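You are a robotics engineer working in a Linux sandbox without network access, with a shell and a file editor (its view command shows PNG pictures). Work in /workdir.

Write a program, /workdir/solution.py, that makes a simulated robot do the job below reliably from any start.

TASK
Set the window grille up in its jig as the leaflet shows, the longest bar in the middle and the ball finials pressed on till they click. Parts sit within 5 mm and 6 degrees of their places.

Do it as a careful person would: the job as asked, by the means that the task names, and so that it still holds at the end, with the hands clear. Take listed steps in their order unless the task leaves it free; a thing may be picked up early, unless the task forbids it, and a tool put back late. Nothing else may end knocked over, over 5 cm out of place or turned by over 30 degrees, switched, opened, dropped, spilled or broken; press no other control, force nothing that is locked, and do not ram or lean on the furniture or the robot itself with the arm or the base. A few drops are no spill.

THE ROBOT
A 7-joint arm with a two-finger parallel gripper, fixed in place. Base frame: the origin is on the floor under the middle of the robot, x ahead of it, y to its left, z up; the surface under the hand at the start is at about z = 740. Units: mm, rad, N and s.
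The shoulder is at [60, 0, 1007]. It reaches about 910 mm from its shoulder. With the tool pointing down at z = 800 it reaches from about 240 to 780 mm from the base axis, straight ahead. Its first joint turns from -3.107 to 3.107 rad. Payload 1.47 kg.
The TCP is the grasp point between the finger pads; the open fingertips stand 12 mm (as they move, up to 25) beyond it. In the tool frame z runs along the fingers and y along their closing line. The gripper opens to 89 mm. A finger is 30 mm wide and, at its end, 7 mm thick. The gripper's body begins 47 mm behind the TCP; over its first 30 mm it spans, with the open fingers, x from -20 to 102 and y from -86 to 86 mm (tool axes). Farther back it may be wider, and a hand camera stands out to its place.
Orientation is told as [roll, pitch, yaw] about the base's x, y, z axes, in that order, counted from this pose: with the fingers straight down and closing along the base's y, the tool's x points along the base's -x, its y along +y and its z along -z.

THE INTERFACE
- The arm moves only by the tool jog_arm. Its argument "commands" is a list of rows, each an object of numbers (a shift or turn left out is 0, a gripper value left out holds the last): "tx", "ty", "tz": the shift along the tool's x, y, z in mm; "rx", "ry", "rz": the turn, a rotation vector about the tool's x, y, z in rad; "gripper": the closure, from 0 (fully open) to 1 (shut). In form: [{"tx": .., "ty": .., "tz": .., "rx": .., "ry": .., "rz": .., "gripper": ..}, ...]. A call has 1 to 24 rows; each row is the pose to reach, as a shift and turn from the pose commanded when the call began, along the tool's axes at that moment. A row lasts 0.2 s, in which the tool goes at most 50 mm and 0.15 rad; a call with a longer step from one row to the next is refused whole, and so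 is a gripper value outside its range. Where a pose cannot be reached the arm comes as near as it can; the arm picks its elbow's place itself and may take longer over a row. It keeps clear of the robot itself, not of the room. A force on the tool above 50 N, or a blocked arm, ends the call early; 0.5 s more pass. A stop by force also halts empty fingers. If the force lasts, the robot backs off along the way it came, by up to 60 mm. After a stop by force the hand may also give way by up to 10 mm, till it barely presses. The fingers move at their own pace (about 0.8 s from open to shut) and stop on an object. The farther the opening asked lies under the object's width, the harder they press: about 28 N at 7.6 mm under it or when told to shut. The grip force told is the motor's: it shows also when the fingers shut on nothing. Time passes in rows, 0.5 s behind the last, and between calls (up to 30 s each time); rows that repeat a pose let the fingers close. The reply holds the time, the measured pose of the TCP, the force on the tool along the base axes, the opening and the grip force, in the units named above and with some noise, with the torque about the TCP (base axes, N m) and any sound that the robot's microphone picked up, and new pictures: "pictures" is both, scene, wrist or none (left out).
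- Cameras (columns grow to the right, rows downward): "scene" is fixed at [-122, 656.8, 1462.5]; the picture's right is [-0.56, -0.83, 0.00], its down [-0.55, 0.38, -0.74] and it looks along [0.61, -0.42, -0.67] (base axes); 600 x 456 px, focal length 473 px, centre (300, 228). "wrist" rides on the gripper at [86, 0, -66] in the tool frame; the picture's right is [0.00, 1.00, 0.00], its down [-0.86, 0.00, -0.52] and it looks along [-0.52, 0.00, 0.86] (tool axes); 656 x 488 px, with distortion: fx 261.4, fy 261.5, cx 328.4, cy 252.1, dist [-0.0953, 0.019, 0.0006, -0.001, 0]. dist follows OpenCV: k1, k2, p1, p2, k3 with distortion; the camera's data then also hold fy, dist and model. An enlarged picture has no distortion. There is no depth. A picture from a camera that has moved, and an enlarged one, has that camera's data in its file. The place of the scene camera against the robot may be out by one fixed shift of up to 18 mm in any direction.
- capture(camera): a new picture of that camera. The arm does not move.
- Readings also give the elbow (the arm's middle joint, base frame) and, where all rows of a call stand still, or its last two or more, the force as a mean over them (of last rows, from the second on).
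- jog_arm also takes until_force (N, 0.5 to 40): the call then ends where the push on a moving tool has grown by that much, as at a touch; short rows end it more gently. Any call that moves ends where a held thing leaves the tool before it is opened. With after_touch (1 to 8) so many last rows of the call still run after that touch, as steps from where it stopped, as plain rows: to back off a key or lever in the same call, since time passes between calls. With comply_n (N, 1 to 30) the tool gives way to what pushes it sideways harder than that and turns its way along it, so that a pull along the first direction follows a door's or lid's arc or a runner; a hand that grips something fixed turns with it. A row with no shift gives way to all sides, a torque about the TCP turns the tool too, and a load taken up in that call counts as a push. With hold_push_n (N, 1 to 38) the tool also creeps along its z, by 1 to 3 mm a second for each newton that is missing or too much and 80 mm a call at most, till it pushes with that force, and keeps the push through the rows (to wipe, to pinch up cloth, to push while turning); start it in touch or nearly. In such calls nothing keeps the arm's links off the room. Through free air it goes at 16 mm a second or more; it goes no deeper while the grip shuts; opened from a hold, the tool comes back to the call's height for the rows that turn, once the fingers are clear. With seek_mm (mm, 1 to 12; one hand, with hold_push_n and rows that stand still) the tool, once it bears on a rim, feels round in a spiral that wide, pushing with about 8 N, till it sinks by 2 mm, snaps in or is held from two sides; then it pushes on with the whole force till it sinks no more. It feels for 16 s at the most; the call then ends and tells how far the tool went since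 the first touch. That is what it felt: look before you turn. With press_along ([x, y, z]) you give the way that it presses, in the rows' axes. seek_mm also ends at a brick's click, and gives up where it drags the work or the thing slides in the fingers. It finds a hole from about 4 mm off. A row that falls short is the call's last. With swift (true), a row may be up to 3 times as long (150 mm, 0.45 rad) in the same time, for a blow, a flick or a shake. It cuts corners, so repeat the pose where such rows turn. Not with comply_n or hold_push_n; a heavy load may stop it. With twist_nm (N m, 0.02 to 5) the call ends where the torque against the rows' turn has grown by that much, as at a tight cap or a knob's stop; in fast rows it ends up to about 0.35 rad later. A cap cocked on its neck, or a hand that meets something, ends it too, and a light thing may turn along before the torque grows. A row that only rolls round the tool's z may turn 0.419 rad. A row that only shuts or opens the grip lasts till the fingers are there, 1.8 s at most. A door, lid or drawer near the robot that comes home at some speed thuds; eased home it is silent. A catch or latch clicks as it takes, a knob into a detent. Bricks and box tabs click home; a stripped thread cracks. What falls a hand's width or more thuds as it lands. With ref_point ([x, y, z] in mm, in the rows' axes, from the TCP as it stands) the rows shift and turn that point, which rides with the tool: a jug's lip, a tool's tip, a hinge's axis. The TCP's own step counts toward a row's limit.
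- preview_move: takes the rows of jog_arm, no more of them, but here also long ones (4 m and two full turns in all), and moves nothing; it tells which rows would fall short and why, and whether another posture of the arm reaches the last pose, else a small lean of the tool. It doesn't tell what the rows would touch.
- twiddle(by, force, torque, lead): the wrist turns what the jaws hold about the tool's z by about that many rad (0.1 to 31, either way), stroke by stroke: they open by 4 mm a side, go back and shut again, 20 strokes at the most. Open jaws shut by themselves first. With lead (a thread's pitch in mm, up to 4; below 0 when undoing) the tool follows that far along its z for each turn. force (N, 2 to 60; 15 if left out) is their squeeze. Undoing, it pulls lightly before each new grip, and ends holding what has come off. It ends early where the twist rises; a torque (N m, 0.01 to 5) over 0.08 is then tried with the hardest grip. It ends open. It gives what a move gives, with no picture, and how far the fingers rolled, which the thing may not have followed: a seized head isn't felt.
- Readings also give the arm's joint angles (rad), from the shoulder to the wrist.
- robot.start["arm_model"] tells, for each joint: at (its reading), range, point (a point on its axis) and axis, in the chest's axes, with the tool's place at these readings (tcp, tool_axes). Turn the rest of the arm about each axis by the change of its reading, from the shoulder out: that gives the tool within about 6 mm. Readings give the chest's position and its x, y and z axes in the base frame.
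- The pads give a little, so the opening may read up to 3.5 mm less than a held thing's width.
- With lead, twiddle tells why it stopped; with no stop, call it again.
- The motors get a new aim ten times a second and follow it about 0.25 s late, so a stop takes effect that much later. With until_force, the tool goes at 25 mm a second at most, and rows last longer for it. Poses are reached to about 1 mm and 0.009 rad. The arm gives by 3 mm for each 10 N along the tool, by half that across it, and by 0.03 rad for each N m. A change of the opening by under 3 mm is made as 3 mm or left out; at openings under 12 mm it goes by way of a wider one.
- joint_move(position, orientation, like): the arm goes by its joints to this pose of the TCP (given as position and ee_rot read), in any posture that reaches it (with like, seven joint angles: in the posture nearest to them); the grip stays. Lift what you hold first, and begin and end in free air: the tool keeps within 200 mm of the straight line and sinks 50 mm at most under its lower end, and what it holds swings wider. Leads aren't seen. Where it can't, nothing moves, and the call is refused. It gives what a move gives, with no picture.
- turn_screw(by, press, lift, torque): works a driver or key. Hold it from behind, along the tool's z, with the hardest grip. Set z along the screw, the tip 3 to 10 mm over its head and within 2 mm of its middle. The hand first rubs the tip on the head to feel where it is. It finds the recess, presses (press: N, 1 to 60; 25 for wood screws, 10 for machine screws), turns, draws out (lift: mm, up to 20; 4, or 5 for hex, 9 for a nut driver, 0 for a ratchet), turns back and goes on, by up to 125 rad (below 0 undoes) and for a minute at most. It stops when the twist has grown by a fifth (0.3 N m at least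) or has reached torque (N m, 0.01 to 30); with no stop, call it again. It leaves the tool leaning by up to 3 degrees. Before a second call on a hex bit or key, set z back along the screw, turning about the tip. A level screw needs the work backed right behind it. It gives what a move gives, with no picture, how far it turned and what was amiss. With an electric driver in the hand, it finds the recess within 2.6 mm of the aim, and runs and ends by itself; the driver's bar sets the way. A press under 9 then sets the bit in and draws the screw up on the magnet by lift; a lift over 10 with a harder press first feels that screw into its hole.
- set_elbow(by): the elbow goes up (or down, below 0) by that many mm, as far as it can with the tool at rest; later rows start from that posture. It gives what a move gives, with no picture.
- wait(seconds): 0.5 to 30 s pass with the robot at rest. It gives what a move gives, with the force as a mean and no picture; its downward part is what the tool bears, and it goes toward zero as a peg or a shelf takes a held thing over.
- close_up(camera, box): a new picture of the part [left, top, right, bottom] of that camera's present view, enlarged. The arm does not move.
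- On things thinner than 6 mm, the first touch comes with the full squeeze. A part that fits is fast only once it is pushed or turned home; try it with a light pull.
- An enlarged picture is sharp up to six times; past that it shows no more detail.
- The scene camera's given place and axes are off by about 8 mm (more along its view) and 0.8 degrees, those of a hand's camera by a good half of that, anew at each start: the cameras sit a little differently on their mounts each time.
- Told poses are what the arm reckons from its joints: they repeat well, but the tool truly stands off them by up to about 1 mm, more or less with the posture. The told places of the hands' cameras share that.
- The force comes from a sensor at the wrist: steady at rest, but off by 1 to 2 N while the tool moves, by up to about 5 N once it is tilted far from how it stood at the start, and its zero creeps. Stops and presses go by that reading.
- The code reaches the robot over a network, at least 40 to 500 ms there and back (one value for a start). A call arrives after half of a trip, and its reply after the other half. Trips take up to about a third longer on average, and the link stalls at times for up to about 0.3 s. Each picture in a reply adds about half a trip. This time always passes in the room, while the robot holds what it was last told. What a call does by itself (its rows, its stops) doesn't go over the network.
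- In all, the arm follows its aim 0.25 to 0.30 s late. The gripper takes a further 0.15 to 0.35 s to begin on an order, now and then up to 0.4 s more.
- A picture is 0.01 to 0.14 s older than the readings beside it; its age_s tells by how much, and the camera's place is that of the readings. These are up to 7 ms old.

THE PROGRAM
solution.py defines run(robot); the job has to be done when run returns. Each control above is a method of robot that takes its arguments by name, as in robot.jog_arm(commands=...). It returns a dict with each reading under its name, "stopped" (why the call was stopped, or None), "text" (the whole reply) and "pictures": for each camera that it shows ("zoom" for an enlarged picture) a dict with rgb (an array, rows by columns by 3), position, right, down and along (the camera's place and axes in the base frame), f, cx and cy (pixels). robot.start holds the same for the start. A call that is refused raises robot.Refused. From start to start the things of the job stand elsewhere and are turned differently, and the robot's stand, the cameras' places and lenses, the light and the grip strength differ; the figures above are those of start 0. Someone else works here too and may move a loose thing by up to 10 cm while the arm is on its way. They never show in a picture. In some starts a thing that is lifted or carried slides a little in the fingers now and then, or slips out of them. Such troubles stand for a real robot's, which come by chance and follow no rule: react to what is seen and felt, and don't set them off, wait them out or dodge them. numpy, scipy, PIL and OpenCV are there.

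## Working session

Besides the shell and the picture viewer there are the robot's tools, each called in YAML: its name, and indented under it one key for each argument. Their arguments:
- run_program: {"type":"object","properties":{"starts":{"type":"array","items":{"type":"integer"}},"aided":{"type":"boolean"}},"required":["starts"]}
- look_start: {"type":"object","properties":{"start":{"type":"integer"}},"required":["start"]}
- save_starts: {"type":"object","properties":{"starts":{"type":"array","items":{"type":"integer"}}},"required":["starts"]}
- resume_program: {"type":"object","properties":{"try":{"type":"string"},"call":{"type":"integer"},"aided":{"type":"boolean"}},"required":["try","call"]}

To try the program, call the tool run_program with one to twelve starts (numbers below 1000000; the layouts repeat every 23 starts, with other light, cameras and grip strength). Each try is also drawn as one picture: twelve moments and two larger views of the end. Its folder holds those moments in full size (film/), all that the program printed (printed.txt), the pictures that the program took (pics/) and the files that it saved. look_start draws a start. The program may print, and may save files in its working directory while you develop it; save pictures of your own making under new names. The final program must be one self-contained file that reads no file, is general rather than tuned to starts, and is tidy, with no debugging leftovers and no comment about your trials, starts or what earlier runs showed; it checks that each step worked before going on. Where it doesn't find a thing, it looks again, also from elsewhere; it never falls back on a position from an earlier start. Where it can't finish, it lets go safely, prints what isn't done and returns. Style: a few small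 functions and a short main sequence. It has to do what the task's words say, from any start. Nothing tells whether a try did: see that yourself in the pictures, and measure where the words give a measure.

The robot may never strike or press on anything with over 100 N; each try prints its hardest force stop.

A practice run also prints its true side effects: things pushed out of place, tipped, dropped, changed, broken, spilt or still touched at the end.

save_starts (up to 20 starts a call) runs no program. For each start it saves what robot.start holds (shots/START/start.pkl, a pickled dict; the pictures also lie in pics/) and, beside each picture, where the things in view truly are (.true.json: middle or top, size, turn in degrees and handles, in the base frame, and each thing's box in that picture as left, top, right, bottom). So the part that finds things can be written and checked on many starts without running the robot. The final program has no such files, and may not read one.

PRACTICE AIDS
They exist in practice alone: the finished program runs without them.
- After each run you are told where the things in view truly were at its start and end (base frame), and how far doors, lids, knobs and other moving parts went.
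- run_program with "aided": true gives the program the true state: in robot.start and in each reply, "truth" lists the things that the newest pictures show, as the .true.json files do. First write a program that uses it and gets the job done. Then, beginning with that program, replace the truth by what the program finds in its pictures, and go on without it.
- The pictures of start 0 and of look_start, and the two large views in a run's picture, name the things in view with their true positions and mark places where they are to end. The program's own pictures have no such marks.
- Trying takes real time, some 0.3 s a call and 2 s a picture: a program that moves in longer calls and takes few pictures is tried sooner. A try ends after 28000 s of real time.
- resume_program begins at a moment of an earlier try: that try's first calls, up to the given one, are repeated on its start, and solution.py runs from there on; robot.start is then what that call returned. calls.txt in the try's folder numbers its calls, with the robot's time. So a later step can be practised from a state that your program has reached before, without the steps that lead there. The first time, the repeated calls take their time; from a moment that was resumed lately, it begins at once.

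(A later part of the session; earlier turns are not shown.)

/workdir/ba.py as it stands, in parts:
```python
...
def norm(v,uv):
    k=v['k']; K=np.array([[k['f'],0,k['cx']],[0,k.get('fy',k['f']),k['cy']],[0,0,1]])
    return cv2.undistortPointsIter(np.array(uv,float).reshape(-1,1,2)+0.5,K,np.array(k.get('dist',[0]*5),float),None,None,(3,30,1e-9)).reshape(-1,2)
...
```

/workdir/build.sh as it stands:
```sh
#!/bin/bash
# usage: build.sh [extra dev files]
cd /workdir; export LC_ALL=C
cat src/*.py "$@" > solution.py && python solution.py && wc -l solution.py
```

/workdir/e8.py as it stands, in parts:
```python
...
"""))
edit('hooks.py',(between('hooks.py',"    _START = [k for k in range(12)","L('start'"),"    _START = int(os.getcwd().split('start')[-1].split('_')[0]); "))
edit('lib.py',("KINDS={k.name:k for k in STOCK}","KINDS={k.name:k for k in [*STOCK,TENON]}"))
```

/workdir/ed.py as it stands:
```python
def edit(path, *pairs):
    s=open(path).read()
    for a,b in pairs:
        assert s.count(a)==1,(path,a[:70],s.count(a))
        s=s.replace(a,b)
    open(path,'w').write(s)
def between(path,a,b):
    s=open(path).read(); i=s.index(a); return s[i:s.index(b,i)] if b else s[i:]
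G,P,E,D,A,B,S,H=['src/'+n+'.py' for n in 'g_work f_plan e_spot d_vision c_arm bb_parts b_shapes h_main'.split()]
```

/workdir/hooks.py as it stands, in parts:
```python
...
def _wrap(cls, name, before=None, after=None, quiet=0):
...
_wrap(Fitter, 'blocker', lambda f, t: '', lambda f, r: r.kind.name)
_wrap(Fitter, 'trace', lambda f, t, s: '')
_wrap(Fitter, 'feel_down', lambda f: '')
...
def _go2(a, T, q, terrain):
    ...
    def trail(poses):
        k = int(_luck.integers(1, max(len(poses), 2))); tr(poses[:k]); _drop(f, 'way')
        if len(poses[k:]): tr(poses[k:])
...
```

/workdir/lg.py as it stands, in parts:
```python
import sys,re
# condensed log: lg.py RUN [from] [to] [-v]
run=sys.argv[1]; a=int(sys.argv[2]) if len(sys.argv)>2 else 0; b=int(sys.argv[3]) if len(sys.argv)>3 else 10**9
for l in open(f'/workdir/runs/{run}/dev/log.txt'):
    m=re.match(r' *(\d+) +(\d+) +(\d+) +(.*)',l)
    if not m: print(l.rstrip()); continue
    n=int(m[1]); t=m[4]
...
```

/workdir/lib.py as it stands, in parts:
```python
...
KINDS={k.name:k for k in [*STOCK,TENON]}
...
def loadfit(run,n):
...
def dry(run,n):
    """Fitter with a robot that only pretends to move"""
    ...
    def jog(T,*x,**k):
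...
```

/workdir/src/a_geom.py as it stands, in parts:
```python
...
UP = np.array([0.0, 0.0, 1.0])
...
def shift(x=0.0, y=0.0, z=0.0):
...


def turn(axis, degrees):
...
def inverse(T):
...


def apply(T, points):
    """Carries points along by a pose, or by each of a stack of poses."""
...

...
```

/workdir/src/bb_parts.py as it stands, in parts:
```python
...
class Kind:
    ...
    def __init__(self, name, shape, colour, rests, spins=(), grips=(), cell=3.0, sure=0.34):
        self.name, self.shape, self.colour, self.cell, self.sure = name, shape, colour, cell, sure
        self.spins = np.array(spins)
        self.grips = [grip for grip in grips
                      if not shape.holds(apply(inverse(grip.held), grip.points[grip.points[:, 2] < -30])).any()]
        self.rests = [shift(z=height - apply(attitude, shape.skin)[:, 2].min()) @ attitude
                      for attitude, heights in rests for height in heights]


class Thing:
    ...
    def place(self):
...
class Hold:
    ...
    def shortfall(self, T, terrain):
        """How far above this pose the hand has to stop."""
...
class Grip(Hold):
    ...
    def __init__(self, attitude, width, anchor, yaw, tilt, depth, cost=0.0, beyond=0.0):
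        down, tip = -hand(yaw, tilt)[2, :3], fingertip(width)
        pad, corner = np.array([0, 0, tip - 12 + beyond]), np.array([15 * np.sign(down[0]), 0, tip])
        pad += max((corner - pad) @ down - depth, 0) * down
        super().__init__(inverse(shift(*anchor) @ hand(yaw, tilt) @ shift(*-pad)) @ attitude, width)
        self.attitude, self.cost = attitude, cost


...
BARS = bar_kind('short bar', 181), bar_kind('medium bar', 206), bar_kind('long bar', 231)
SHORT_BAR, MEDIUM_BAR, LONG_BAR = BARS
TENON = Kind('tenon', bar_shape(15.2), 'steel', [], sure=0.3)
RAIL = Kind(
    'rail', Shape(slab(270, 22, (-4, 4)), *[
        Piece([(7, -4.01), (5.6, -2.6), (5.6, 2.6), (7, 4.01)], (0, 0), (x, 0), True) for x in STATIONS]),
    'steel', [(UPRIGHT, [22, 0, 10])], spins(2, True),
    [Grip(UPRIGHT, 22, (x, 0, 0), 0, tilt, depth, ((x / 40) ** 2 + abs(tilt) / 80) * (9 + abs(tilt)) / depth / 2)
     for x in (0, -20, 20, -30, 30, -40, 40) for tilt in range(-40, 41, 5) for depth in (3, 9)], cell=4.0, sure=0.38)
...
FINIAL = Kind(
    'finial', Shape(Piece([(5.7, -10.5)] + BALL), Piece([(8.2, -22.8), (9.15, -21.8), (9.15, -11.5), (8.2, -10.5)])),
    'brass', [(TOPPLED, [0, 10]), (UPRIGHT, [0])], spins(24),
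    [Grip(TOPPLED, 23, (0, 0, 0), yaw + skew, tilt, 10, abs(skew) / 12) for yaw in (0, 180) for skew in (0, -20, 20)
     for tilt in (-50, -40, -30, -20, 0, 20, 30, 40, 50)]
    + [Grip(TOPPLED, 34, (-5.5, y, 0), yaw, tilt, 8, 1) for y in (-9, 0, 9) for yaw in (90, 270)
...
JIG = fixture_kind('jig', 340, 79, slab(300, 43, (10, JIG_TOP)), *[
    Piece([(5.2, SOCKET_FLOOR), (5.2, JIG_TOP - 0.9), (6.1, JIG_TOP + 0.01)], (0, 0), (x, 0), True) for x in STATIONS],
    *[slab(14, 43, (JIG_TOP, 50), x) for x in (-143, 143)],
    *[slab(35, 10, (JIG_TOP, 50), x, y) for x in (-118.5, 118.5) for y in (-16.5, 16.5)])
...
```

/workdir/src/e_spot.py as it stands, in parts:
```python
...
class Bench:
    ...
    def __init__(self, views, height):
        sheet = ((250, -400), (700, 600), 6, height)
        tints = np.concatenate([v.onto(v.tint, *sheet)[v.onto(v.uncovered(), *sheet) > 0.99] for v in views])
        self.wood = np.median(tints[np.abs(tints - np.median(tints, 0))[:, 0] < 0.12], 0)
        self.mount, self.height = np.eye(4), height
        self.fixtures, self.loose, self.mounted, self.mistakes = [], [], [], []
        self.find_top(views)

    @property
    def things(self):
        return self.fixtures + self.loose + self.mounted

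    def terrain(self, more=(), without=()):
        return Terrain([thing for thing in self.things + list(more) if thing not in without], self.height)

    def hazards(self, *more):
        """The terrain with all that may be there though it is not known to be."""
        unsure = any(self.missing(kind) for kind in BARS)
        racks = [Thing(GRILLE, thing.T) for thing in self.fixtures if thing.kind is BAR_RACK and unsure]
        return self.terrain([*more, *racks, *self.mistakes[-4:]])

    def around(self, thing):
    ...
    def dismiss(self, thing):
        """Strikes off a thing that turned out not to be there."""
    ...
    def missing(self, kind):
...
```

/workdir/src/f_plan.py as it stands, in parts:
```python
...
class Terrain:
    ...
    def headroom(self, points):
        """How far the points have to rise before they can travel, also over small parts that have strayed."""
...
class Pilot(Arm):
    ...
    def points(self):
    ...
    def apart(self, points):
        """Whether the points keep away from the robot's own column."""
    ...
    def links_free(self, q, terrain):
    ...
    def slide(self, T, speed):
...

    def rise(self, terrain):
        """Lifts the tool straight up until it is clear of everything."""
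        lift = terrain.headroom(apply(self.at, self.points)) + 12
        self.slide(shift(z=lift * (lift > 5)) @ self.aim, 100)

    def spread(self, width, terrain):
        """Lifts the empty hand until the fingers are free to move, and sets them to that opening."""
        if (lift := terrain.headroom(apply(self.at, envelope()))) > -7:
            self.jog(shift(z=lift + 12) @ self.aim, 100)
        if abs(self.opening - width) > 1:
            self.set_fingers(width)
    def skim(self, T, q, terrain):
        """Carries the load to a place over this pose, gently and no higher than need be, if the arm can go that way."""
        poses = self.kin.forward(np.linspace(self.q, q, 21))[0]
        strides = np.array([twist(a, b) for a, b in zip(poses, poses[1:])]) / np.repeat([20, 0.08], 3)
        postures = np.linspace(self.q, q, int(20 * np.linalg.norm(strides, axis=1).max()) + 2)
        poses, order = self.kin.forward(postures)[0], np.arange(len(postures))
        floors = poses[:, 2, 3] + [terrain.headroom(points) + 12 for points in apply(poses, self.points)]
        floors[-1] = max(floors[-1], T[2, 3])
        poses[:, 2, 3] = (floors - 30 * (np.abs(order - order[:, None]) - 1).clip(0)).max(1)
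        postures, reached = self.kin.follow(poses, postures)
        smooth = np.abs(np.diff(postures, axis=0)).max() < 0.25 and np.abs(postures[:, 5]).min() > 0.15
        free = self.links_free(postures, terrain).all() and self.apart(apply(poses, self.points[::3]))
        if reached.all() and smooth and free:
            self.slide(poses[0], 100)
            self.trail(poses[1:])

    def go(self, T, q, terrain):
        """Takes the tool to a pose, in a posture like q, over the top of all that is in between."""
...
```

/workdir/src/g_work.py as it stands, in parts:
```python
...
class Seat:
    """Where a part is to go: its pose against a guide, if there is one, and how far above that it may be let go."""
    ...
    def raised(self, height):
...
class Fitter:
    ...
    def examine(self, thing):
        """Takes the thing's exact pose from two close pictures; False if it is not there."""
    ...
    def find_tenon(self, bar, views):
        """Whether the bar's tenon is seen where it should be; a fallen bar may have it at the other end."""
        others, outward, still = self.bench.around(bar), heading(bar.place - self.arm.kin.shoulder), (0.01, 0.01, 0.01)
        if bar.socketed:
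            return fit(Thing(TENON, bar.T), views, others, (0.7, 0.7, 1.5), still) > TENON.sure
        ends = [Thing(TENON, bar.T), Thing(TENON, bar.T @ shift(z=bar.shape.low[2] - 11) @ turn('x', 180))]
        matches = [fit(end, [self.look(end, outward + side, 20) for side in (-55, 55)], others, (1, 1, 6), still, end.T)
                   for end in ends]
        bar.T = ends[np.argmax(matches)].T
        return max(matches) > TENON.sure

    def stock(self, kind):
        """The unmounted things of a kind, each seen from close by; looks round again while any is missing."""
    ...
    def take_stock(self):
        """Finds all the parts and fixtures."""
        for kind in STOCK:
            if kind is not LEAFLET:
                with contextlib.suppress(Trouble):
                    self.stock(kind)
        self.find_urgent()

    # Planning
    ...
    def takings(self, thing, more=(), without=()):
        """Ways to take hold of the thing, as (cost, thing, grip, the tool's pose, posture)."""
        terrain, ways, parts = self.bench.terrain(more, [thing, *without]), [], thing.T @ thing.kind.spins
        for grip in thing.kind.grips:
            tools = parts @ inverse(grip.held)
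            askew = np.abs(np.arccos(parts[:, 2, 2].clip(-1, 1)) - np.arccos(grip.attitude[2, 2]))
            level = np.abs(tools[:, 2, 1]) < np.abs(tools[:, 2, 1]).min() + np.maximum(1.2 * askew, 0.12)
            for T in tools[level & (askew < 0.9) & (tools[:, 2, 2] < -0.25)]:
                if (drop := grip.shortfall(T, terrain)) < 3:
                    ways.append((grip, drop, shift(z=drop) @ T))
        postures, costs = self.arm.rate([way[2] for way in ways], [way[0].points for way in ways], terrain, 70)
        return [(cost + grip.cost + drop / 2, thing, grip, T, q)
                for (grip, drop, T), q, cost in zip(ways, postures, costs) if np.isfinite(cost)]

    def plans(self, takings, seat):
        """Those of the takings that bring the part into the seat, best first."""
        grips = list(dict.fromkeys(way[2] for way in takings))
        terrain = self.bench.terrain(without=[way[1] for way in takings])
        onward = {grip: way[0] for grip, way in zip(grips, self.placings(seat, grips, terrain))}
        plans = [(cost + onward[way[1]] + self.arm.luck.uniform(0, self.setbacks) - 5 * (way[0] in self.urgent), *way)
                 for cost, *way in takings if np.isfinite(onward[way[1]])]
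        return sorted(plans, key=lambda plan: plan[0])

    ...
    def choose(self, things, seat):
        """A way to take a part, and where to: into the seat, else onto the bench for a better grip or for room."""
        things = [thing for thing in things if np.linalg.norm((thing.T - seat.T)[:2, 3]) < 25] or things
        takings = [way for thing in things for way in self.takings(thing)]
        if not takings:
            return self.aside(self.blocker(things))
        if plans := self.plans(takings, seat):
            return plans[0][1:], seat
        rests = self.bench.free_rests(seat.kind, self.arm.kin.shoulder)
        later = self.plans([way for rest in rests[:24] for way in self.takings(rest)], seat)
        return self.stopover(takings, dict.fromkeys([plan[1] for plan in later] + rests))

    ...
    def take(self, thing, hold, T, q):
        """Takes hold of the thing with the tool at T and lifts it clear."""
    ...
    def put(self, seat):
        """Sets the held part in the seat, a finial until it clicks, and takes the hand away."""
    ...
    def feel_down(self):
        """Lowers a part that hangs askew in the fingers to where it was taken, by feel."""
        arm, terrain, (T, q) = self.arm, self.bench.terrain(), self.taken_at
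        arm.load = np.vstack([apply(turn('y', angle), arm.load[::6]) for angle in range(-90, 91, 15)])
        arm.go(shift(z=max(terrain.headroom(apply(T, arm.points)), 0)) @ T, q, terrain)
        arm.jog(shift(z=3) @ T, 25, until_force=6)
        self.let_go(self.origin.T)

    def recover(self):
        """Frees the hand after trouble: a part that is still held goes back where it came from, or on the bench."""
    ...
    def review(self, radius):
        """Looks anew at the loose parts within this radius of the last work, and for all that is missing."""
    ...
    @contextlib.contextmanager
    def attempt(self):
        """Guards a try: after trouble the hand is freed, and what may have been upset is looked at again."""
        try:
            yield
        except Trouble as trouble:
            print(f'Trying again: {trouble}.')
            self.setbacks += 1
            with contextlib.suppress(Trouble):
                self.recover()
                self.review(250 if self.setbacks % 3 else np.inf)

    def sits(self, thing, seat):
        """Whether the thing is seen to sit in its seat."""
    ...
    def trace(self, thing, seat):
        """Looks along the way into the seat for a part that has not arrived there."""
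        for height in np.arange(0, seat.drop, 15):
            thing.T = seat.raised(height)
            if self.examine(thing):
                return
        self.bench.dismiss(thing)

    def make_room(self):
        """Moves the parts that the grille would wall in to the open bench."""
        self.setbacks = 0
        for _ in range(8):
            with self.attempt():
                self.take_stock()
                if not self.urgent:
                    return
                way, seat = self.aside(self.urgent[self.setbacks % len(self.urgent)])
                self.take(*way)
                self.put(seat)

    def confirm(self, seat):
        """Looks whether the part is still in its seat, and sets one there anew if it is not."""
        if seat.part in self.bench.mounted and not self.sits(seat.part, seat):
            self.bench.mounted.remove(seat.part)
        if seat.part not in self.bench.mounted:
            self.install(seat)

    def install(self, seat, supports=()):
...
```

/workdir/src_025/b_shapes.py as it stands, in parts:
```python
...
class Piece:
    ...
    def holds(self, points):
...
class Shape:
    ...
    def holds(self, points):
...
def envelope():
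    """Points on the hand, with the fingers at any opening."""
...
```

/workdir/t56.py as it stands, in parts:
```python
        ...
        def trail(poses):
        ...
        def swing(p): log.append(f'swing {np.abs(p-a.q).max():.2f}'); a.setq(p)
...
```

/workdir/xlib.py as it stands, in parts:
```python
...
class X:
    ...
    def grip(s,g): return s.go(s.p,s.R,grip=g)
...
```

```bash
cd /workdir && python - <<'EOF'
from ed import *
edit(B,('''    @property
    def foot(self):''','''    @property
    def fallen(self):
        return self.kind in BARS and not self.socketed

    @property
    def foot(self):'''),
('''        self.attitude, self.cost = attitude, cost
''','''        self.attitude, self.cost, self.body = attitude, cost, self.points[self.points[:, 2] < -30]

    def clears(self, thing, T):
        """Whether the hand can come down to this pose with no more than its fingers near the thing."""
        way = apply(T, self.body) + UP * np.arange(0, 120, 6)[:, None, None]
        return not thing.shape.holds(apply(inverse(thing.T), way.reshape(-1, 3))).any()
'''),
('''        self.grips = [grip for grip in grips
                      if not shape.holds(apply(inverse(grip.held), grip.points[grip.points[:, 2] < -30])).any()]
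''','''        self.grips = [grip for grip in grips if not shape.holds(apply(inverse(grip.held), grip.body)).any()]
'''))
edit(P,('''        """Lifts the tool straight up until it is clear of everything."""
        lift = terrain.headroom(apply(self.at, self.points)) + 12
        self.slide(shift(z=lift * (lift > 5)) @ self.aim, 100)

    def spread(self, width, terrain):
        """Lifts the empty hand until the fingers are free to move, and sets them to that opening."""
        if (lift := terrain.headroom(apply(self.at, envelope()))) > -7:
            self.jog(shift(z=lift + 12) @ self.aim, 100)
''','''        """Lifts the tool straight up until it is clear of everything, as far as the arm can."""
        if (lift := terrain.headroom(apply(self.at, self.points if points is None else points))) > -7:
            self.jog(shift(z=lift + 12) @ self.aim, 100)

    def spread(self, width, terrain):
        """Lifts the empty hand until the fingers are free to move, and sets them to that opening."""
        self.rise(terrain, envelope())
'''),("def rise(self, terrain):","def rise(self, terrain, points=None):"),
('''        smooth = np.abs(np.diff(postures, axis=0)).max() < 0.25 and np.abs(postures[:, 5]).min() > 0.15
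        free = self.links_free(postures, terrain).all() and self.apart(apply(poses, self.points[::3]))
        if reached.all() and smooth and free:
            self.slide(poses[0], 100)
            self.trail(poses[1:])
''','''        smooth = reached.all() and np.abs(np.diff(postures, axis=0)).max() < 0.25
        if smooth and self.links_free(postures, terrain).all() and self.apart(apply(poses, self.points[::3])):
            self.slide(poses[0], 100)
            if np.abs(postures[:, 5]).min() > 0.15:
                return self.trail(poses[1:])
            for posture in postures[2::2]:
                self.swing(posture)
'''))
edit(G,('''            for T in tools[level & (askew < 0.9) & (tools[:, 2, 2] < -0.25)]:
                if (drop := grip.shortfall(T, terrain)) < 3:
''','''            for T in tools[level & ((askew < 0.9) | thing.fallen) & (tools[:, 2, 2] < -0.25)]:
                if (drop := grip.shortfall(T, terrain)) < 3 and (not thing.fallen or grip.clears(thing, T)):
'''),
('''        plans = [(cost + onward[way[1]] + self.arm.luck.uniform(0, self.setbacks) - 5 * (way[0] in self.urgent), *way)
''','''        plans = [(cost + onward[way[1]] + self.arm.luck.uniform(0, self.setbacks) - 5 * (way[0] in self.urgent), *way)
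'''),
('''        things = [thing for thing in things if np.linalg.norm((thing.T - seat.T)[:2, 3]) < 25] or things
''','''        things = [thing for thing in things if thing.fallen or np.linalg.norm((thing.T - seat.T)[:2, 3]) < 25] or things
'''),
("        return max(matches) > TENON.sure\n","        return max(matches) > TENON.sure - 0.05\n"),
('''        """Lowers a part that hangs askew in the fingers to where it was taken, by feel."""''','''        """Lowers a part that may hang askew in the fingers by feel, if possible to where it was taken."""'''),
('''        arm.go(shift(z=max(terrain.headroom(apply(T, arm.points)), 0)) @ T, q, terrain)
        arm.jog(shift(z=3) @ T, 25, until_force=6)
''','''        with contextlib.suppress(Trouble):
            arm.go(shift(z=max(terrain.headroom(apply(T, arm.points)), 0)) @ T, q, terrain)
        arm.jog(shift(z=T[2, 3] + 3 - arm.aim[2, 3]) @ arm.aim, 25, until_force=6)
'''),
('''    def attempt(self):''','''    def attempt(self, seat=None):'''),
('''                self.recover()
                self.review(''','''                self.recover()
                if seat:
                    self.search_seat(seat)
                self.review('''),
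('''        """Looks along the way into the seat for a part that has not arrived there."""
        for height in np.arange(0, seat.drop, 15):
            thing.T = seat.raised(height)
            if self.examine(thing):
                return
        self.bench.dismiss(thing)
''','''        """Looks along the way into the seat for a part that may not have arrived there."""
        for height in np.arange(0, seat.drop, 15):
            thing.T = seat.raised(height)
            if self.examine(thing):
                return True
        self.bench.dismiss(thing)

    def accept(self, thing, seat):
        """Counts the part as mounted if it sits in the seat."""
        if self.sits(thing, seat):
            self.bench.loose.remove(thing)
            self.bench.mounted.append(thing)
            seat.part = thing
        else:
            self.trace(thing, seat)

    def search_seat(self, seat):
        """Looks whether a part that was lost over the seat has fallen into it; a finial has then still to be pressed."""
        if self.bench.missing(seat.kind) and np.linalg.norm((self.arm.scene - seat.T[:3, 3])[:2]) < 80:
            self.bench.loose.append(thing := Thing(seat.kind, seat.T))
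            if self.trace(thing, seat) and seat.kind is not FINIAL:
                self.accept(thing, seat)
'''),
('''            with self.attempt():
                for support in supports:
                    self.confirm(support)
                (thing, *way), goal = self.choose(self.stock(seat.kind), seat)
                self.take(thing, *way)
                self.put(goal)
                if goal is not seat:
                    continue
                if self.sits(thing, seat):
                    self.bench.loose.remove(thing)
                    self.bench.mounted.append(thing)
                    seat.part = thing
                    return thing
                self.trace(thing, seat)
''','''            with self.attempt(seat):
                for support in supports:
                    self.confirm(support)
                (thing, *way), goal = self.choose(self.stock(seat.kind), seat)
                self.take(thing, *way)
                self.put(goal)
                if goal is seat:
                    self.accept(thing, seat)
            if seat.part in self.bench.mounted:
                return seat.part
'''))
EOF
awk 'length>120' src/*.py
cat > t58.py <<'EOF'
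from lib import *
run='027_start27'
for n,fits in ((0,(127,)),(0,(146,)),(0,(322,))):
    ss=sorted(glob.glob(f'runs/{run}/dev/s0*.pkl')); f=dry(run,int(ss[-1][-8:-4])); b=f.bench
    d=loadfit(run,fits[0]); t=Thing(KINDS[d['kind']],d['T'])
    b.loose=[o for o in d['O'] if o.kind.grips and o.kind is not RAIL and np.linalg.norm(o.place[:2]-[510,-100])>130]+[t]
    if fits[0]==127: t.T=t.T@shift(z=t.shape.low[2])@turn('x',180)
    jig=[x for x in b.fixtures if x.kind is JIG][0]
    seat=Seat(MEDIUM_BAR,jig.T@shift(-58,0,220))
    t0=time.time(); tk=f.takings(t); print(fits,t.T[:3,2],t.place,len(tk),time.time()-t0)
    for c,_,g,T,q in sorted(tk,key=lambda w:w[0])[:6]: print('  ',round(c,1),inverse(g.held)[:3,3],T[:3,2])
    try:
        (th,g,T,q),goal=f.choose([t],seat); print(' choose',th.kind.name,goal is seat,inverse(g.held)[:3,3],T[:3,2])
    except Trouble as e: print(' TROUBLE',e)
EOF
OMP_NUM_THREADS=1 python t58.py
```

```text
        """Looks whether a part that was lost over the seat has fallen into it; a finial has then still to be pressed."""
(127,) [-0.    0.49  0.87] [603.22 267.86 953.85] 62 0.808002233505249
   0.1 [-23.15  -0.   -50.53] [ 0.01  0.19 -0.98]
   0.2 [-24.3    0.   -52.06] [ 0.01  0.36 -0.93]
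   0.2 [-24.3   -0.   -52.06] [ 0.01  0.36 -0.93]
   0.2 [-23.15   0.   -50.53] [ 0.01  0.19 -0.98]
   0.2 [-24.59  -0.   -53.82] [ 0.01  0.51 -0.86]
   0.3 [-24.59   0.   -53.82] [ 0.01  0.51 -0.86]
 choose medium bar True [-23.15  -0.   -50.53] [ 0.01  0.19 -0.98]
(146,) [0.   0.21 0.98] [612.82 320.04 992.2 ] 25 0.3702659606933594
   0.5 [-23.15   0.   -50.53] [-0.08  0.46 -0.88]
   0.5 [-23.15  -0.   -50.53] [-0.08  0.46 -0.88]
   0.6 [-24.3   -0.   -52.06] [-0.09  0.61 -0.79]
   0.7 [-24.3    0.   -52.06] [-0.09  0.61 -0.79]
   0.8 [-24.59  -0.   -53.82] [-0.1   0.73 -0.67]
   0.9 [-24.59   0.   -53.82] [-0.1   0.73 -0.67]
 choose medium bar True [-23.15  -0.   -50.53] [-0.08  0.46 -0.88]
(322,) [0.   0.22 0.98] [612.84 319.53 992.65] 27 0.37407445907592773
   0.5 [-23.15   0.   -50.53] [-0.07  0.46 -0.89]
   0.5 [-23.15  -0.   -50.53] [-0.07  0.46 -0.89]
   0.6 [-24.3   -0.   -52.06] [-0.08  0.61 -0.79]
   0.7 [-24.3    0.   -52.06] [-0.08  0.61 -0.79]
   0.8 [-24.59  -0.   -53.82] [-0.09  0.73 -0.67]
   0.9 [-24.59   0.   -53.82] [-0.09  0.73 -0.67]
 choose medium bar True [-23.15  -0.   -50.53] [-0.07  0.46 -0.89]
```

```bash
cd /workdir && python - <<'EOF'
from ed import *
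edit(G,('''"""Looks whether a part that was lost over the seat has fallen into it; a finial has then still to be pressed."""''','''"""Looks whether a part that was lost over the seat has fallen into it; a finial is yet to be pressed."""'''))
edit('hooks.py',("k = int(_luck.integers(1, max(len(poses), 2)));","k = int(_luck.integers(1, max(len(poses) if _luck.random() < 0.3 else min(len(poses), 8), 2)));"),
("_wrap(Fitter, 'trace', lambda f, t, s: '')","_wrap(Fitter, 'trace', lambda f, t, s: '', lambda f, r: r)"))
open('dev.cfg','w').write("dict(survey=14, recover=9, maxdrops=2, seed=4, drop={28: dict(bar=0.8), 34: dict(ring=0.5, sleeve=0.5), 31: dict(rail=0.6, finial=0.3)})")
EOF
./build.sh hooks.py; rm -rf runs/*/pics
```

```text
1894 solution.py
```

run_program:
  starts: [28,31,34,36,37]

```text
start 28: the program ran to its end; ended at 3117 s after 1845 calls; force stops 0; side effects: none; picture: runs/028_start28/film.png
truly, at the start (base frame, mm): punched rail middle [728.0, 50.0, 766.0], turned -45.0 degrees; punched rail middle [767.0, 89.0, 766.0], turned -45.0 degrees; punched rail middle [808.0, 128.0, 766.0], turned -48.0 degrees; short square bar middle [407.0, 519.0, 844.0], turned -45.0 degrees; medium square bar middle [305.0, 621.0, 857.0], turned -45.0 degrees; long square bar middle [271.0, 655.0, 869.0], turned -45.0 degrees; medium square bar middle [339.0, 587.0, 857.0], turned -45.0 degrees; short square bar middle [373.0, 553.0, 844.0], turned -45.0 degrees; knuckled sleeve middle [134.0, 436.0, 770.0], turned -66.0 degrees; knuckled sleeve middle [281.0, 510.0, 770.0], turned 158.0 degrees; knuckled sleeve middle [213.0, 530.0, 770.0], turned -148.0 degrees; scroll ring middle [317.0, 370.0, 763.0], turned -179.0 degrees;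 scroll ring middle [100.0, 523.0, 763.0], turned 12.0 degrees; scroll ring middle [175.0, 571.0, 763.0], turned 139.0 degrees; scroll ring middle [362.0, 455.0, 763.0], turned 27.0 degrees; ball finial middle [545.0, 352.0, 750.0], turned -35.0 degrees
truly, at the end (base frame, mm): punched rail middle [503.0, 290.0, 856.0], turned -45.0 degrees; punched rail middle [503.0, 290.0, 910.0], turned 135.0 degrees; punched rail middle [502.0, 290.0, 788.0], turned 135.0 degrees; short square bar middle [584.0, 208.0, 845.0], turned -135.0 degrees; medium square bar middle [461.0, 331.0, 857.0], turned 135.0 degrees; long square bar middle [503.0, 290.0, 870.0], turned -44.0 degrees; medium square bar middle [544.0, 248.0, 857.0], turned -45.0 degrees; short square bar middle [420.0, 372.0, 845.0], turned -135.0 degrees; knuckled sleeve middle [584.0, 208.0, 822.0], turned 171.0 degrees; knuckled sleeve middle [420.0, 372.0, 822.0], turned -144.0 degrees; knuckled sleeve middle [503.0, 290.0, 822.0], turned -55.0 degrees; scroll ring middle [482.0, 309.0, 883.0], turned 135.0 degrees; scroll ring middle [525.0, 269.0, 883.0], turned -45.0 degrees; scroll ring middle [565.0, 229.0, 883.0], turned -45.0 degrees; scroll ring middle [442.0, 350.0, 883.0], turned 135.0 degrees; ball finial middle [585.0, 208.0, 941.0], turned -61.0 degrees
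Trying again: dropped for a test.
Trying again: dropped for a test.
Trying again: the ring does not go in as it is held.
Trying again: the finial has turned in the fingers.

start 31: the program ran to its end; ended at 3165 s after 1897 calls; force stops 0; side effects: none; picture: runs/028_start31/film.png
truly, at the start (base frame, mm): punched rail middle [658.0, 120.0, 766.0], turned -45.0 degrees; punched rail middle [703.0, 165.0, 766.0], turned -45.0 degrees; punched rail middle [737.0, 201.0, 766.0], turned -46.0 degrees; short square bar middle [336.0, 590.0, 844.0], turned -45.0 degrees; medium square bar middle [235.0, 692.0, 857.0], turned -45.0 degrees; long square bar middle [201.0, 726.0, 869.0], turned -45.0 degrees; medium square bar middle [269.0, 658.0, 857.0], turned -45.0 degrees; short square bar middle [303.0, 624.0, 844.0], turned -45.0 degrees; knuckled sleeve middle [131.0, 658.0, 770.0], turned -122.0 degrees; knuckled sleeve middle [142.0, 731.0, 770.0], turned -117.0 degrees; knuckled sleeve middle [40.0, 451.0, 770.0], turned 90.0 degrees; scroll ring middle [290.0, 542.0, 763.0], turned -130.0 degrees; scroll ring middle [286.0, 477.0, 763.0], turned -124.0 degrees; scroll ring middle [203.0, 566.0, 763.0], turned 48.0 degrees; scroll ring middle [379.0, 675.0, 763.0], turned 37.0 degrees; ball finial middle [648.0, 378.0, 750.0], turned -152.0 degrees
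truly, at the end (base frame, mm): punched rail middle [431.0, 361.0, 910.0], turned -45.0 degrees; punched rail middle [431.0, 361.0, 856.0], turned -45.0 degrees; punched rail middle [431.0, 361.0, 788.0], turned -45.0 degrees; short square bar middle [513.0, 279.0, 844.0], turned -135.0 degrees; medium square bar middle [390.0, 402.0, 857.0], turned 45.0 degrees; long square bar middle [431.0, 361.0, 869.0], turned -45.0 degrees; medium square bar middle [472.0, 320.0, 857.0], turned 45.0 degrees; short square bar middle [349.0, 443.0, 845.0], turned -135.0 degrees; knuckled sleeve middle [432.0, 361.0, 822.0], turned -69.0 degrees; knuckled sleeve middle [349.0, 443.0, 822.0], turned 149.0 degrees; knuckled sleeve middle [514.0, 279.0, 822.0], turned -30.0 degrees; scroll ring middle [410.0, 382.0, 883.0], turned -45.0 degrees; scroll ring middle [368.0, 423.0, 883.0], turned -46.0 degrees; scroll ring middle [493.0, 300.0, 883.0], turned -45.0 degrees; scroll ring middle [453.0, 340.0, 883.0], turned -46.0 degrees; ball finial middle [390.0, 402.0, 966.0], turned -67.0 degrees
Trying again: a move was cut short.
Trying again: dropped for a test.
Trying again: dropped for a test.
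Trying again: the finial has turned in the fingers.
Trying again: the finial has turned in the fingers.

start 34: the program ran to its end; ended at 2856 s after 1695 calls; force stops 0; side effects: none; picture: runs/028_start34/film.png
truly, at the start (base frame, mm): punched rail middle [728.0, 50.0, 766.0], turned -45.0 degrees; punched rail middle [756.0, 81.0, 766.0], turned -45.0 degrees; punched rail middle [798.0, 120.0, 766.0], turned -41.0 degrees; short square bar middle [407.0, 519.0, 844.0], turned -45.0 degrees; medium square bar middle [305.0, 621.0, 857.0], turned -45.0 degrees; long square bar middle [271.0, 655.0, 869.0], turned -45.0 degrees; medium square bar middle [339.0, 587.0, 857.0], turned -45.0 degrees; short square bar middle [373.0, 553.0, 844.0], turned -45.0 degrees; knuckled sleeve middle [101.0, 390.0, 770.0], turned 174.0 degrees; knuckled sleeve middle [613.0, 415.0, 770.0], turned -130.0 degrees; knuckled sleeve middle [542.0, 425.0, 770.0], turned 73.0 degrees; scroll ring middle [385.0, 646.0, 763.0], turned -76.0 degrees; scroll ring middle [250.0, 248.0, 763.0], turned -136.0 degrees; scroll ring middle [432.0, 182.0, 763.0], turned 136.0 degrees; scroll ring middle [216.0, 321.0, 763.0], turned -160.0 degrees; ball finial middle [555.0, 368.0, 750.0], turned -167.0 degrees
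truly, at the end (base frame, mm): punched rail middle [502.0, 290.0, 788.0], turned -45.0 degrees; punched rail middle [502.0, 290.0, 856.0], turned 135.0 degrees; punched rail middle [503.0, 290.0, 910.0], turned -45.0 degrees; short square bar middle [584.0, 208.0, 844.0], turned -135.0 degrees; medium square bar middle [461.0, 331.0, 857.0], turned -134.0 degrees; long square bar middle [502.0, 290.0, 869.0], turned -45.0 degrees; medium square bar middle [543.0, 249.0, 857.0], turned -135.0 degrees; short square bar middle [420.0, 372.0, 844.0], turned -135.0 degrees; knuckled sleeve middle [584.0, 208.0, 822.0], turned 47.0 degrees; knuckled sleeve middle [502.0, 291.0, 822.0], turned 8.0 degrees; knuckled sleeve middle [420.0, 372.0, 822.0], turned 44.0 degrees; scroll ring middle [481.0, 311.0, 883.0], turned -45.0 degrees; scroll ring middle [565.0, 229.0, 883.0], turned 134.0 degrees; scroll ring middle [441.0, 352.0, 883.0], turned -45.0 degrees; scroll ring middle [522.0, 270.0, 883.0], turned 136.0 degrees; ball finial middle [461.0, 331.0, 966.0], turned -153.0 degrees
Trying again: dropped for a test.
Trying again: dropped for a test.
Trying again: the sleeve is not where it was.
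Trying again: the sleeve is not where it was.

start 36: the program ran to its end; ended at 2997 s after 1541 calls; force stops 0; side effects: none; picture: runs/028_start36/film.png
truly, at the start (base frame, mm): punched rail middle [500.0, -480.0, 766.0], turned -90.0 degrees; punched rail middle [544.0, -485.0, 766.0], turned -89.0 degrees; punched rail middle [601.0, -479.0, 766.0], turned -85.0 degrees; short square bar middle [605.0, 79.0, 844.0], turned -90.0 degrees; medium square bar middle [605.0, 223.0, 857.0], turned -90.0 degrees; long square bar middle [605.0, 271.0, 869.0], turned -90.0 degrees; medium square bar middle [605.0, 175.0, 857.0], turned -90.0 degrees; short square bar middle [605.0, 127.0, 844.0], turned -90.0 degrees; knuckled sleeve middle [323.0, 122.0, 770.0], turned -86.0 degrees; knuckled sleeve middle [302.0, -38.0, 770.0], turned -13.0 degrees; knuckled sleeve middle [564.0, 187.0, 770.0], turned -17.0 degrees; scroll ring middle [654.0, 291.0, 763.0], turned 142.0 degrees; scroll ring middle [549.0, 81.0, 763.0], turned -58.0 degrees; scroll ring middle [544.0, 316.0, 763.0], turned 49.0 degrees; scroll ring middle [328.0, 179.0, 763.0], turned 44.0 degrees; ball finial middle [416.0, -136.0, 750.0], turned -70.0 degrees
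truly, at the end (base frame, mm): punched rail middle [510.0, -151.0, 910.0], turned -90.0 degrees; punched rail middle [510.0, -150.0, 856.0], turned 90.0 degrees; punched rail middle [510.0, -151.0, 788.0], turned -90.0 degrees; short square bar middle [510.0, -266.0, 844.0], turned -180.0 degrees; medium square bar middle [510.0, -92.0, 857.0], turned -180.0 degrees; long square bar middle [510.0, -150.0, 869.0], turned -90.0 degrees; medium square bar middle [510.0, -208.0, 857.0], turned 180.0 degrees; short square bar middle [510.0, -34.0, 844.0], turned 0.0 degrees; knuckled sleeve middle [511.0, -150.0, 822.0], turned 4.0 degrees; knuckled sleeve middle [510.0, -266.0, 822.0], turned -82.0 degrees; knuckled sleeve middle [510.0, -35.0, 822.0], turned 14.0 degrees; scroll ring middle [511.0, -64.0, 883.0], turned -89.0 degrees; scroll ring middle [511.0, -121.0, 883.0], turned -90.0 degrees; scroll ring middle [510.0, -179.0, 883.0], turned -90.0 degrees; scroll ring middle [510.0, -238.0, 883.0], turned -90.0 degrees; ball finial middle [510.0, -92.0, 966.0], turned 43.0 degrees
Trying again: the ring has slipped out.
Trying again: a move was cut short.

start 37: the program ran to its end; ended at 2305 s after 1216 calls; force stops 0; side effects: none; picture: runs/028_start37/film.png
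truly, at the start (base frame, mm): punched rail middle [450.0, -380.0, 766.0], turned -90.0 degrees; punched rail middle [505.0, -380.0, 766.0], turned -90.0 degrees; punched rail middle [559.0, -381.0, 766.0], turned -91.0 degrees; short square bar middle [555.0, 179.0, 844.0], turned -90.0 degrees; medium square bar middle [555.0, 323.0, 857.0], turned -90.0 degrees; long square bar middle [555.0, 371.0, 869.0], turned -90.0 degrees; medium square bar middle [555.0, 275.0, 857.0], turned -90.0 degrees; short square bar middle [555.0, 227.0, 844.0], turned -90.0 degrees; knuckled sleeve middle [357.0, 21.0, 770.0], turned 166.0 degrees; knuckled sleeve middle [516.0, 119.0, 770.0], turned -117.0 degrees; knuckled sleeve middle [266.0, -28.0, 770.0], turned 48.0 degrees; scroll ring middle [422.0, 149.0, 763.0], turned -17.0 degrees; scroll ring middle [632.0, 109.0, 763.0], turned 123.0 degrees; scroll ring middle [629.0, 346.0, 763.0], turned 111.0 degrees; scroll ring middle [400.0, 437.0, 763.0], turned -100.0 degrees; ball finial middle [364.0, -67.0, 750.0], turned 136.0 degrees
truly, at the end (base frame, mm): punched rail middle [460.0, -51.0, 788.0], turned -90.0 degrees; punched rail middle [461.0, -50.0, 910.0], turned 90.0 degrees; punched rail middle [460.0, -50.0, 856.0], turned -90.0 degrees; short square bar middle [460.0, -166.0, 845.0], turned -180.0 degrees; medium square bar middle [460.0, 8.0, 857.0], turned -180.0 degrees; long square bar middle [460.0, -50.0, 870.0], turned -90.0 degrees; medium square bar middle [460.0, -108.0, 857.0], turned 178.0 degrees; short square bar middle [460.0, 66.0, 844.0], turned -180.0 degrees; knuckled sleeve middle [461.0, 66.0, 822.0], turned 114.0 degrees; knuckled sleeve middle [461.0, -50.0, 822.0], turned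 -150.0 degrees; knuckled sleeve middle [461.0, -166.0, 822.0], turned 47.0 degrees; scroll ring middle [460.0, 36.0, 883.0], turned 90.0 degrees; scroll ring middle [461.0, -79.0, 883.0], turned 89.0 degrees; scroll ring middle [460.0, -21.0, 883.0], turned 90.0 degrees; scroll ring middle [461.0, -137.0, 883.0], turned 89.0 degrees; ball finial middle [460.0, -166.0, 941.0], turned -46.0 degrees
```

```bash
cd /workdir && python an.py 028; for r in runs/028*; do echo $r snaps $(grep -c snap $r/dev/log.txt); done
```

```text
## 028_start28
373 find_urgent -> [('finial', '[16.2 -79.8 10.1]'), ('rail', '[-329.8 -102.7 23.5]')] | 409 find_urgent -> [('finial', '[16. -80.7 9.4]')] | 425 finial hold#89 m=59/58/19/57/40/24/18 d=[0.2 3.1 0.2] r=[-2.1 -0. -0.8] op=34.1  | 548 DROP medium bar way [296.1 -102.2 258.1] | 549 medium bar ~ jog_arm None heard: thud z 1000.1 F [0.7, -0.7, -0.3] op 35.1 | 551 TROUBLE in put dropped for a test | 655 survey | 758 REFUSED joint_move it found no way there; nothing moved | 803 DROP medium bar lift [369.6 -98.4 259.] | 804 medium bar ~ jog_arm None heard: thud z 1001.0 F [0.6, -0.3, -1.2] op 35.1 | 806 TROUBLE in put dropped for a test | 914 survey | 1336 TROUBLE in put the ring does not go in as it is held | 1582 finial hold#279 m=46/47/24/41/38/38/21 d=[-0.1 0. -0.6] r=[-4.4 -1.2 6.8] op=22.4  | 1590 finial hold#280 m=41/42/41/42/21/27/29/52/50/49/36/38/38/41/40/40/41/39/34/34/37/3 | 1590 TROUBLE in put the finial has turned in the fingers | 1721 finial hold#303 m=65/71/72/71/68/66/31 d=[-0.6 0.8 0.1] r=[-0.8 -4.9 -2.9] op=22.1 | 1821 finial hold#318 m=71/72/73/72/26/25/32 d=[-0.5 1.3 -0.5] r=[-4.6 -0.6 -2.3] op=22. | 1844 end 740 MB t=3117 cpu=458
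## 028_start31
369 find_urgent -> [('finial', '[-146.4 -165.6 9.3]')] | 384 rail ~ jog_arm row 6: the held thing le z 835.2 F [0.4, 0.3, 0.5] op 0.0 | 384 TROUBLE in put a move was cut short | 450 survey | 505 find_urgent -> [('finial', '[-146.2 -165.6 9.5]')] | 519 DROP rail way [-27. -24.1 95.6] | 522 TROUBLE in put dropped for a test | 554 rail sits -> False | 629 reject fit#124 rail m=0.32 d=[0. 0.1 -0 | 629 survey | 687 find_urgent -> [('finial', '[-146.4 -165.6 9.6]'), ('rail', '[-33.2 -70.3 2.2]')] | 721 find_urgent -> [('finial', '[-146.6 -165.7 9.2]')] | 855 medium bar hold#159 m=59/58/61/71/71/71/63 d=[2.1 0.7 10.6] r=[-0.1 1.9 0.] op=10.0  | 865 medium bar hold#161 m=53/63/58/52/46/51/45 d=[0.5 -0.4 -0.3] r=[0. -2. -0.] op=10.0  | 1009 REFUSED joint_move it found no way there; nothing moved | 1094 DROP rail way [-160.2 -56.8 178.6] | 1097 TROUBLE in put dropped for a test | 1144 survey | 1202 find_urgent -> [('rail', '[-131.3 -80.9 14.5]')] | 1267 ring hold#224 m=50/74/74/70/50/47/47 d=[3.2 -0.3 3.4] r=[0. 4.4 -0.2] op=16.0  | 1524 finial hold#272 m=57/60/60/58/56/56/27 d=[-0.6 1.7 0.9] r=[-1.9 -0.9 -6.7] op=21.9 | 1570 finial hold#279 m=46/45/46/40/41/38/32 d=[-0.2 -0.4 -0.2] r=[-3.5 -0.7 5.8] op=21. | 1578 finial hold#280 m=43/43/46/43/20/31/25/44/29/61/44/44/44/44/39/45/44/40/40/43/36/3 | 1578 TROUBLE in put the finial has turned in the fingers | 1579 TROUBLE in put the finial does not go in as it is held | 1580 lay_down  | 1589 finial hold#281 m=68/68/74/67/73/70/36 d=[-0.6 0.5 0.5] r=[-0.2 -17.2 -0.7] op=21. | 1644 REFUSED joint_move it found no way there; nothing moved | 1692 finial hold#297 m=47/43/44/41/42/38/31 d=[-0. 0.8 -0.2] r=[3.3 -0.6 -8.] op=22.4  | 1718 finial press -> False | 1722 finial hold#301 m=19/27/30/26/33/28/28/49/61/63/58/29/38/29/35/32/31/41/23/22/23/2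 | 1722 TROUBLE in put the finial has turned in the fingers | 1732 finial hold#302 m=59/56/55/60/18/22/15 d=[0.1 0.5 -0.7] r=[-4.2 -1.6 -3.2] op=21.2 | 1735 TROUBLE in put the finial does not go in as it is held | 1737 lay_down  | 1747 finial hold#304 m=58/62/69/67/68/61/60 d=[0.5 -0.2 -0.2] r=[4.7 -15.7 -1.7] op=21. | 1807 finial hold#313 m=36/38/36/44/33/33/19/76/75/75/76/75/44/49/49/36/41/39/42/42/43/5 | 1895 end 689 MB t=3165 cpu=532
## 028_start34
362 find_urgent -> [('finial', '[11.8 -91.8 12.2]')] | 395 find_urgent -> [('finial', '[11.6 -91.7 12.]')] | 685 DROP sleeve way [68. -102.4 146.5] | 688 TROUBLE in put dropped for a test | 723 survey | 800 DROP sleeve way [148.4 -68.4 173.2] | 801 sleeve ~ jog_arm None heard: thud z 912.7 F [0.4, 0.1, 0.0] op 46.5 | 803 TROUBLE in put dropped for a test | 834 survey | 901 TROUBLE in take the sleeve is not where it was | 1083 TROUBLE in take the sleeve is not where it was | 1616 finial hold#293 m=39/46/35/45/40/37/33/73/72/73/73/65/59/72/42/44/34/34/36/34/34/3 | 1695 end 654 MB t=2856 cpu=461
## 028_start36
378 find_urgent -> [('finial', '[-90.7 -97.7 9.9]')] | 410 find_urgent -> [('finial', '[-90.2 -97.8 9.4]')] | 771 rail hold#153 m=59/62/61/61/59/46/32 d=[-0.6 -0.5 2.4] r=[0. 1.8 -0.1] op=22.1  | 874 TROUBLE in take the ring has slipped out | 892 survey | 972 ring ~ jog_arm row 8: the held thing le z 862.8 F [-0.1, 0.7, -0.3] op 0.0 | 972 TROUBLE in put a move was cut short | 989 survey | 1088 ring lower -> False  | 1092 ring hold#191 m=19/65/65/65/65/17/18 d=[2.1 -0.1 4.6] r=[0. -0.7 0.1] op=45.9  | 1313 finial hold#233 m=59/58/60/59/24/22/31 d=[0.1 -0.6 0.1] r=[-0.4 -0.5 4.5] op=22.1  | 1348 finial hold#239 m=67/69/69/68/67/66/27 d=[0.7 -2.6 0.2] r=[2.4 0.5 9.6] op=22.1  | 1465 REFUSED joint_move it found no way there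; nothing moved | 1510 finial hold#260 m=63/47/47/43/43/39/34 d=[0.9 0. 0.3] r=[-6. 0.3 7.] op=21.4  | 1540 end 620 MB t=2996 cpu=371
## 028_start37
1216 end 526 MB t=2304 cpu=279
runs/028_start28 snaps 5
runs/028_start31 snaps 5
runs/028_start34 snaps 5
runs/028_start36 snaps 5
runs/028_start37 snaps 5
```

```bash
cd /workdir && python lg.py 028_start31 1555 1830 | grep -v "examine -> True\|lookalike" | cut -c1-175 | head -90
```

```text
1556 fit#276 finial m=0.60 d=[-0.9 -0.2 -0.7] r=[0.9 -0.6 0] 
1556 fit#277 finial m=0.56 d=[-1. -0.7 -0.2] r=[0 0 0] 
1556 install ==== finial [-56.7 -1.2 231.1]
1556 plans -> 50 best 1.5 held [-5.7 0 19.2]
1556 take finial [-55.1 140.9 39.9] yaw -139 tilt 44
1562 fit#278 finial m=0.43 d=[-0.4 -0.9 0.1] r=[0 0.1 0] 
1570 hold#279 m=46/45/46/40/41/38/32 d=[-0.2 -0.4 -0.2] r=[-3.5 -0.7 5.8] op=21.9 
1570 take -> op 21.9 held [-5.6 0.5 19.3]
1572 trail 2 rows 1.1s off 0.4 op 21.9
1574 trail 45 rows 10.4s off 1.4 op 21.9
1575 loaded swing 0.12 op 21.9
1578 hold#280 m=43/43/46/43/20/31/25/44/29/61/44/44/44/44/39/45/44/40/40/43/36/35/36/36/46/50 d=[1.9 -0.1 -1.] r=[6.9 -76.7 0] op=21.9 
1578 TROUBLE in put the finial has turned in the fingers
1578 recover 
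1579 TROUBLE in put the finial does not go in as it is held
1580 lay_down 
1582 trail 1 rows 0.8s off 0.6 op 21.9
1584 trail 38 rows 8.9s off 0.2 op 21.9
1585 loaded swing 0.29 op 21.9
1589 hold#281 m=68/68/74/67/73/70/36 d=[-0.6 0.5 0.5] r=[-0.2 -17.2 -0.7] op=21.9 
1592 hold#282 m=58/60/60/60/61/56/36 d=[0 0.1 -0.1] r=[0 0.2 0.5] op=21.9 
1594 lower [-73.9 135.7 38.2] yaw 2 tilt 50
1595 ~ jog_arm row 2: F changed by as m z 780.0 F [-0.2, -0.6, 1.5] op 21.9
1595 lower -> True [-73.6 135.8 39.6] F [-0.2 -0.6 1.5]
1599 review 250
1599 examine finial [-226.2 122.3 22.4]
1609 fit#283 finial m=0.50 d=[0 0 0] r=[0 0 0] 
1609 examine finial [-62.2 135.3 22.9]
1627 fit#286 finial m=0.34 d=[0 0 0] r=[0 0.1 -0.3] 
1627 find_urgent -> []
1627 plans -> 53 best 1.8 held [-5.7 0 19.2]
1627 take finial [-315.1 221.1 29.7] yaw -145 tilt 40
1635 fit#289 finial m=0.57 d=[-0.1 -0.4 -0.3] r=[0 0 0.1] 
1643 hold#290 m=70/71/71/71/71/69/28 d=[-0.1 0 -0.1] r=[0 -0.6 -0.2] op=21.9 
1643 take -> op 21.9 held [-6.4 0.4 19.7]
1644 REFUSED joint_move it found no way there; nothing moved
1654 loaded swing 3.01 op 21.9
1657 hold#291 m=63/63/63/60/28/37/32 d=[0 0.3 -0.3] r=[-4. -1. 2.2] op=21.9 
1660 hold#292 m=58/58/58/59/22/29/29 d=[0.1 -0.3 -0.1] r=[0.7 -0.3 0.9] op=21.9 
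1660 fit#293 medium bar m=0.61 d=[2. -1.9 0] r=[0.4 0.6 0] 
1662 lower [-76.9 -5.7 243.] yaw -165 tilt -43
1663 lower -> True [-76.3 -6.3 241.7] F [-0.2 -0.2 2.2]
1670 ~ jog_arm None heard: snap z 979.5 F [-1.0, 0.9, 23.8] op 21.6
1671 press -> True
1679 fit#294 finial m=0.58 d=[-1.3 0.9 -0.4] r=[0.6 -0.9 0] 
1679 fit#295 finial m=0.57 d=[-1.3 0.7 -0.1] r=[0 0 0] 
1679 install ==== finial [59.2 -1.3 231.]
1679 plans -> 34 best 1.4 held [-5.7 0 19.2]
1679 take finial [-51.6 141.8 40.6] yaw -142 tilt 41
1684 fit#296 finial m=0.44 d=[-0.1 -0.7 0] r=[0 0 0.2] 
1692 hold#297 m=47/43/44/41/42/38/31 d=[0 0.8 -0.2] r=[3.3 -0.6 -8.] op=22.4 
1692 take -> op 22.4 held [-6. 0.6 19.7]
1694 trail 6 rows 1.8s off 0.6 op 22.4
1696 trail 37 rows 8.9s off 0.2 op 22.4
1697 loaded swing 0.32 op 22.4
1700 hold#298 m=49/51/47/38/15/20/28 d=[-0.2 0 -0.3] r=[0.1 -0.7 -0.8] op=22.4 
1703 hold#299 m=48/49/35/36/15/26/26 d=[0.1 -0.2 -0.1] r=[0.1 -0.4 0.1] op=22.4 
1703 fit#300 medium bar m=0.75 d=[0.9 0.3 0.3] r=[-0.1 0.3 0] 
1705 lower [74.3 -10.2 243.3] yaw -34 tilt -42
1706 lower -> True [73.7 -10.7 241.6] F [-0.2 -0.8 -0.1]
1718 press -> False
1722 hold#301 m=19/27/30/26/33/28/28/49/61/63/58/29/38/29/35/32/31/41/23/22/23/23/23/23/23/24 d=[-8.4 0.1 -7.5] r=[3.3 -80.8 -0.3] op=21.2 
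1722 TROUBLE in put the finial has turned in the fingers
1722 recover 
1725 trail 7 rows 2.0s off 0.5 op 21.2
1727 trail 30 rows 7.3s off 1.4 op 21.2
1728 loaded swing 0.14 op 21.2
1732 hold#302 m=59/56/55/60/18/22/15 d=[0.1 0.5 -0.7] r=[-4.2 -1.6 -3.2] op=21.2 
1735 hold#303 m=53/53/59/56/13/11/17 d=[0.1 -0.1 -0.1] r=[-2.3 -0.2 -0.4] op=21.2 
1735 TROUBLE in put the finial does not go in as it is held
1737 lay_down 
1739 trail 1 rows 0.9s off 0.5 op 21.2
1742 trail 55 rows 12.9s off 0.7 op 21.2
1743 loaded swing 0.08 op 21.2
1747 hold#304 m=58/62/69/67/68/61/60 d=[0.5 -0.2 -0.2] r=[4.7 -15.7 -1.7] op=21.2 
1750 hold#305 m=54/52/45/53/41/50/48 d=[0.1 -0.2 -0.2] r=[1.1 -0.7 0.9] op=21.2 
1752 lower [-61.2 132.2 40] yaw 172 tilt 56
1753 ~ jog_arm row 2: F changed by as m z 781.5 F [-0.1, -1.1, 0.2] op 21.2
1753 lower -> True [-61.3 132.6 41.1] F [-0.1 -1.1 0.2]
1757 review 250
1757 examine finial [-226.3 122.4 22.4]
1772 fit#306 finial m=0.45 d=[0 0 0] r=[0 0 0] 
1772 examine finial [-62.2 135.3 22.9]
1789 fit#309 finial m=0.31 d=[0 0 0.1] r=[0 -0.3 0] 
1789 find_urgent -> []
1789 plans -> 25 best 2.5 held [-2.2 0 18.5]
1789 take finial [-72.8 132.2 40.2] yaw 48 tilt 17
1799 fit#312 finial m=0.37 d=[0.6 0.4 0.2] r=[0 -0.1 0.6] 
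1807 hold#313 m=36/38/36/44/33/33/19/76/75/75/76/75/44/49/49/36/41/39/42/42/43/54/41/53/50/55 d=[0.3 0.6 -1.] r=[-0.5 -81.7 -2.5] op=22.8 
1807 take -> op 22.8 held [-2.3 0.7 17.9]
```

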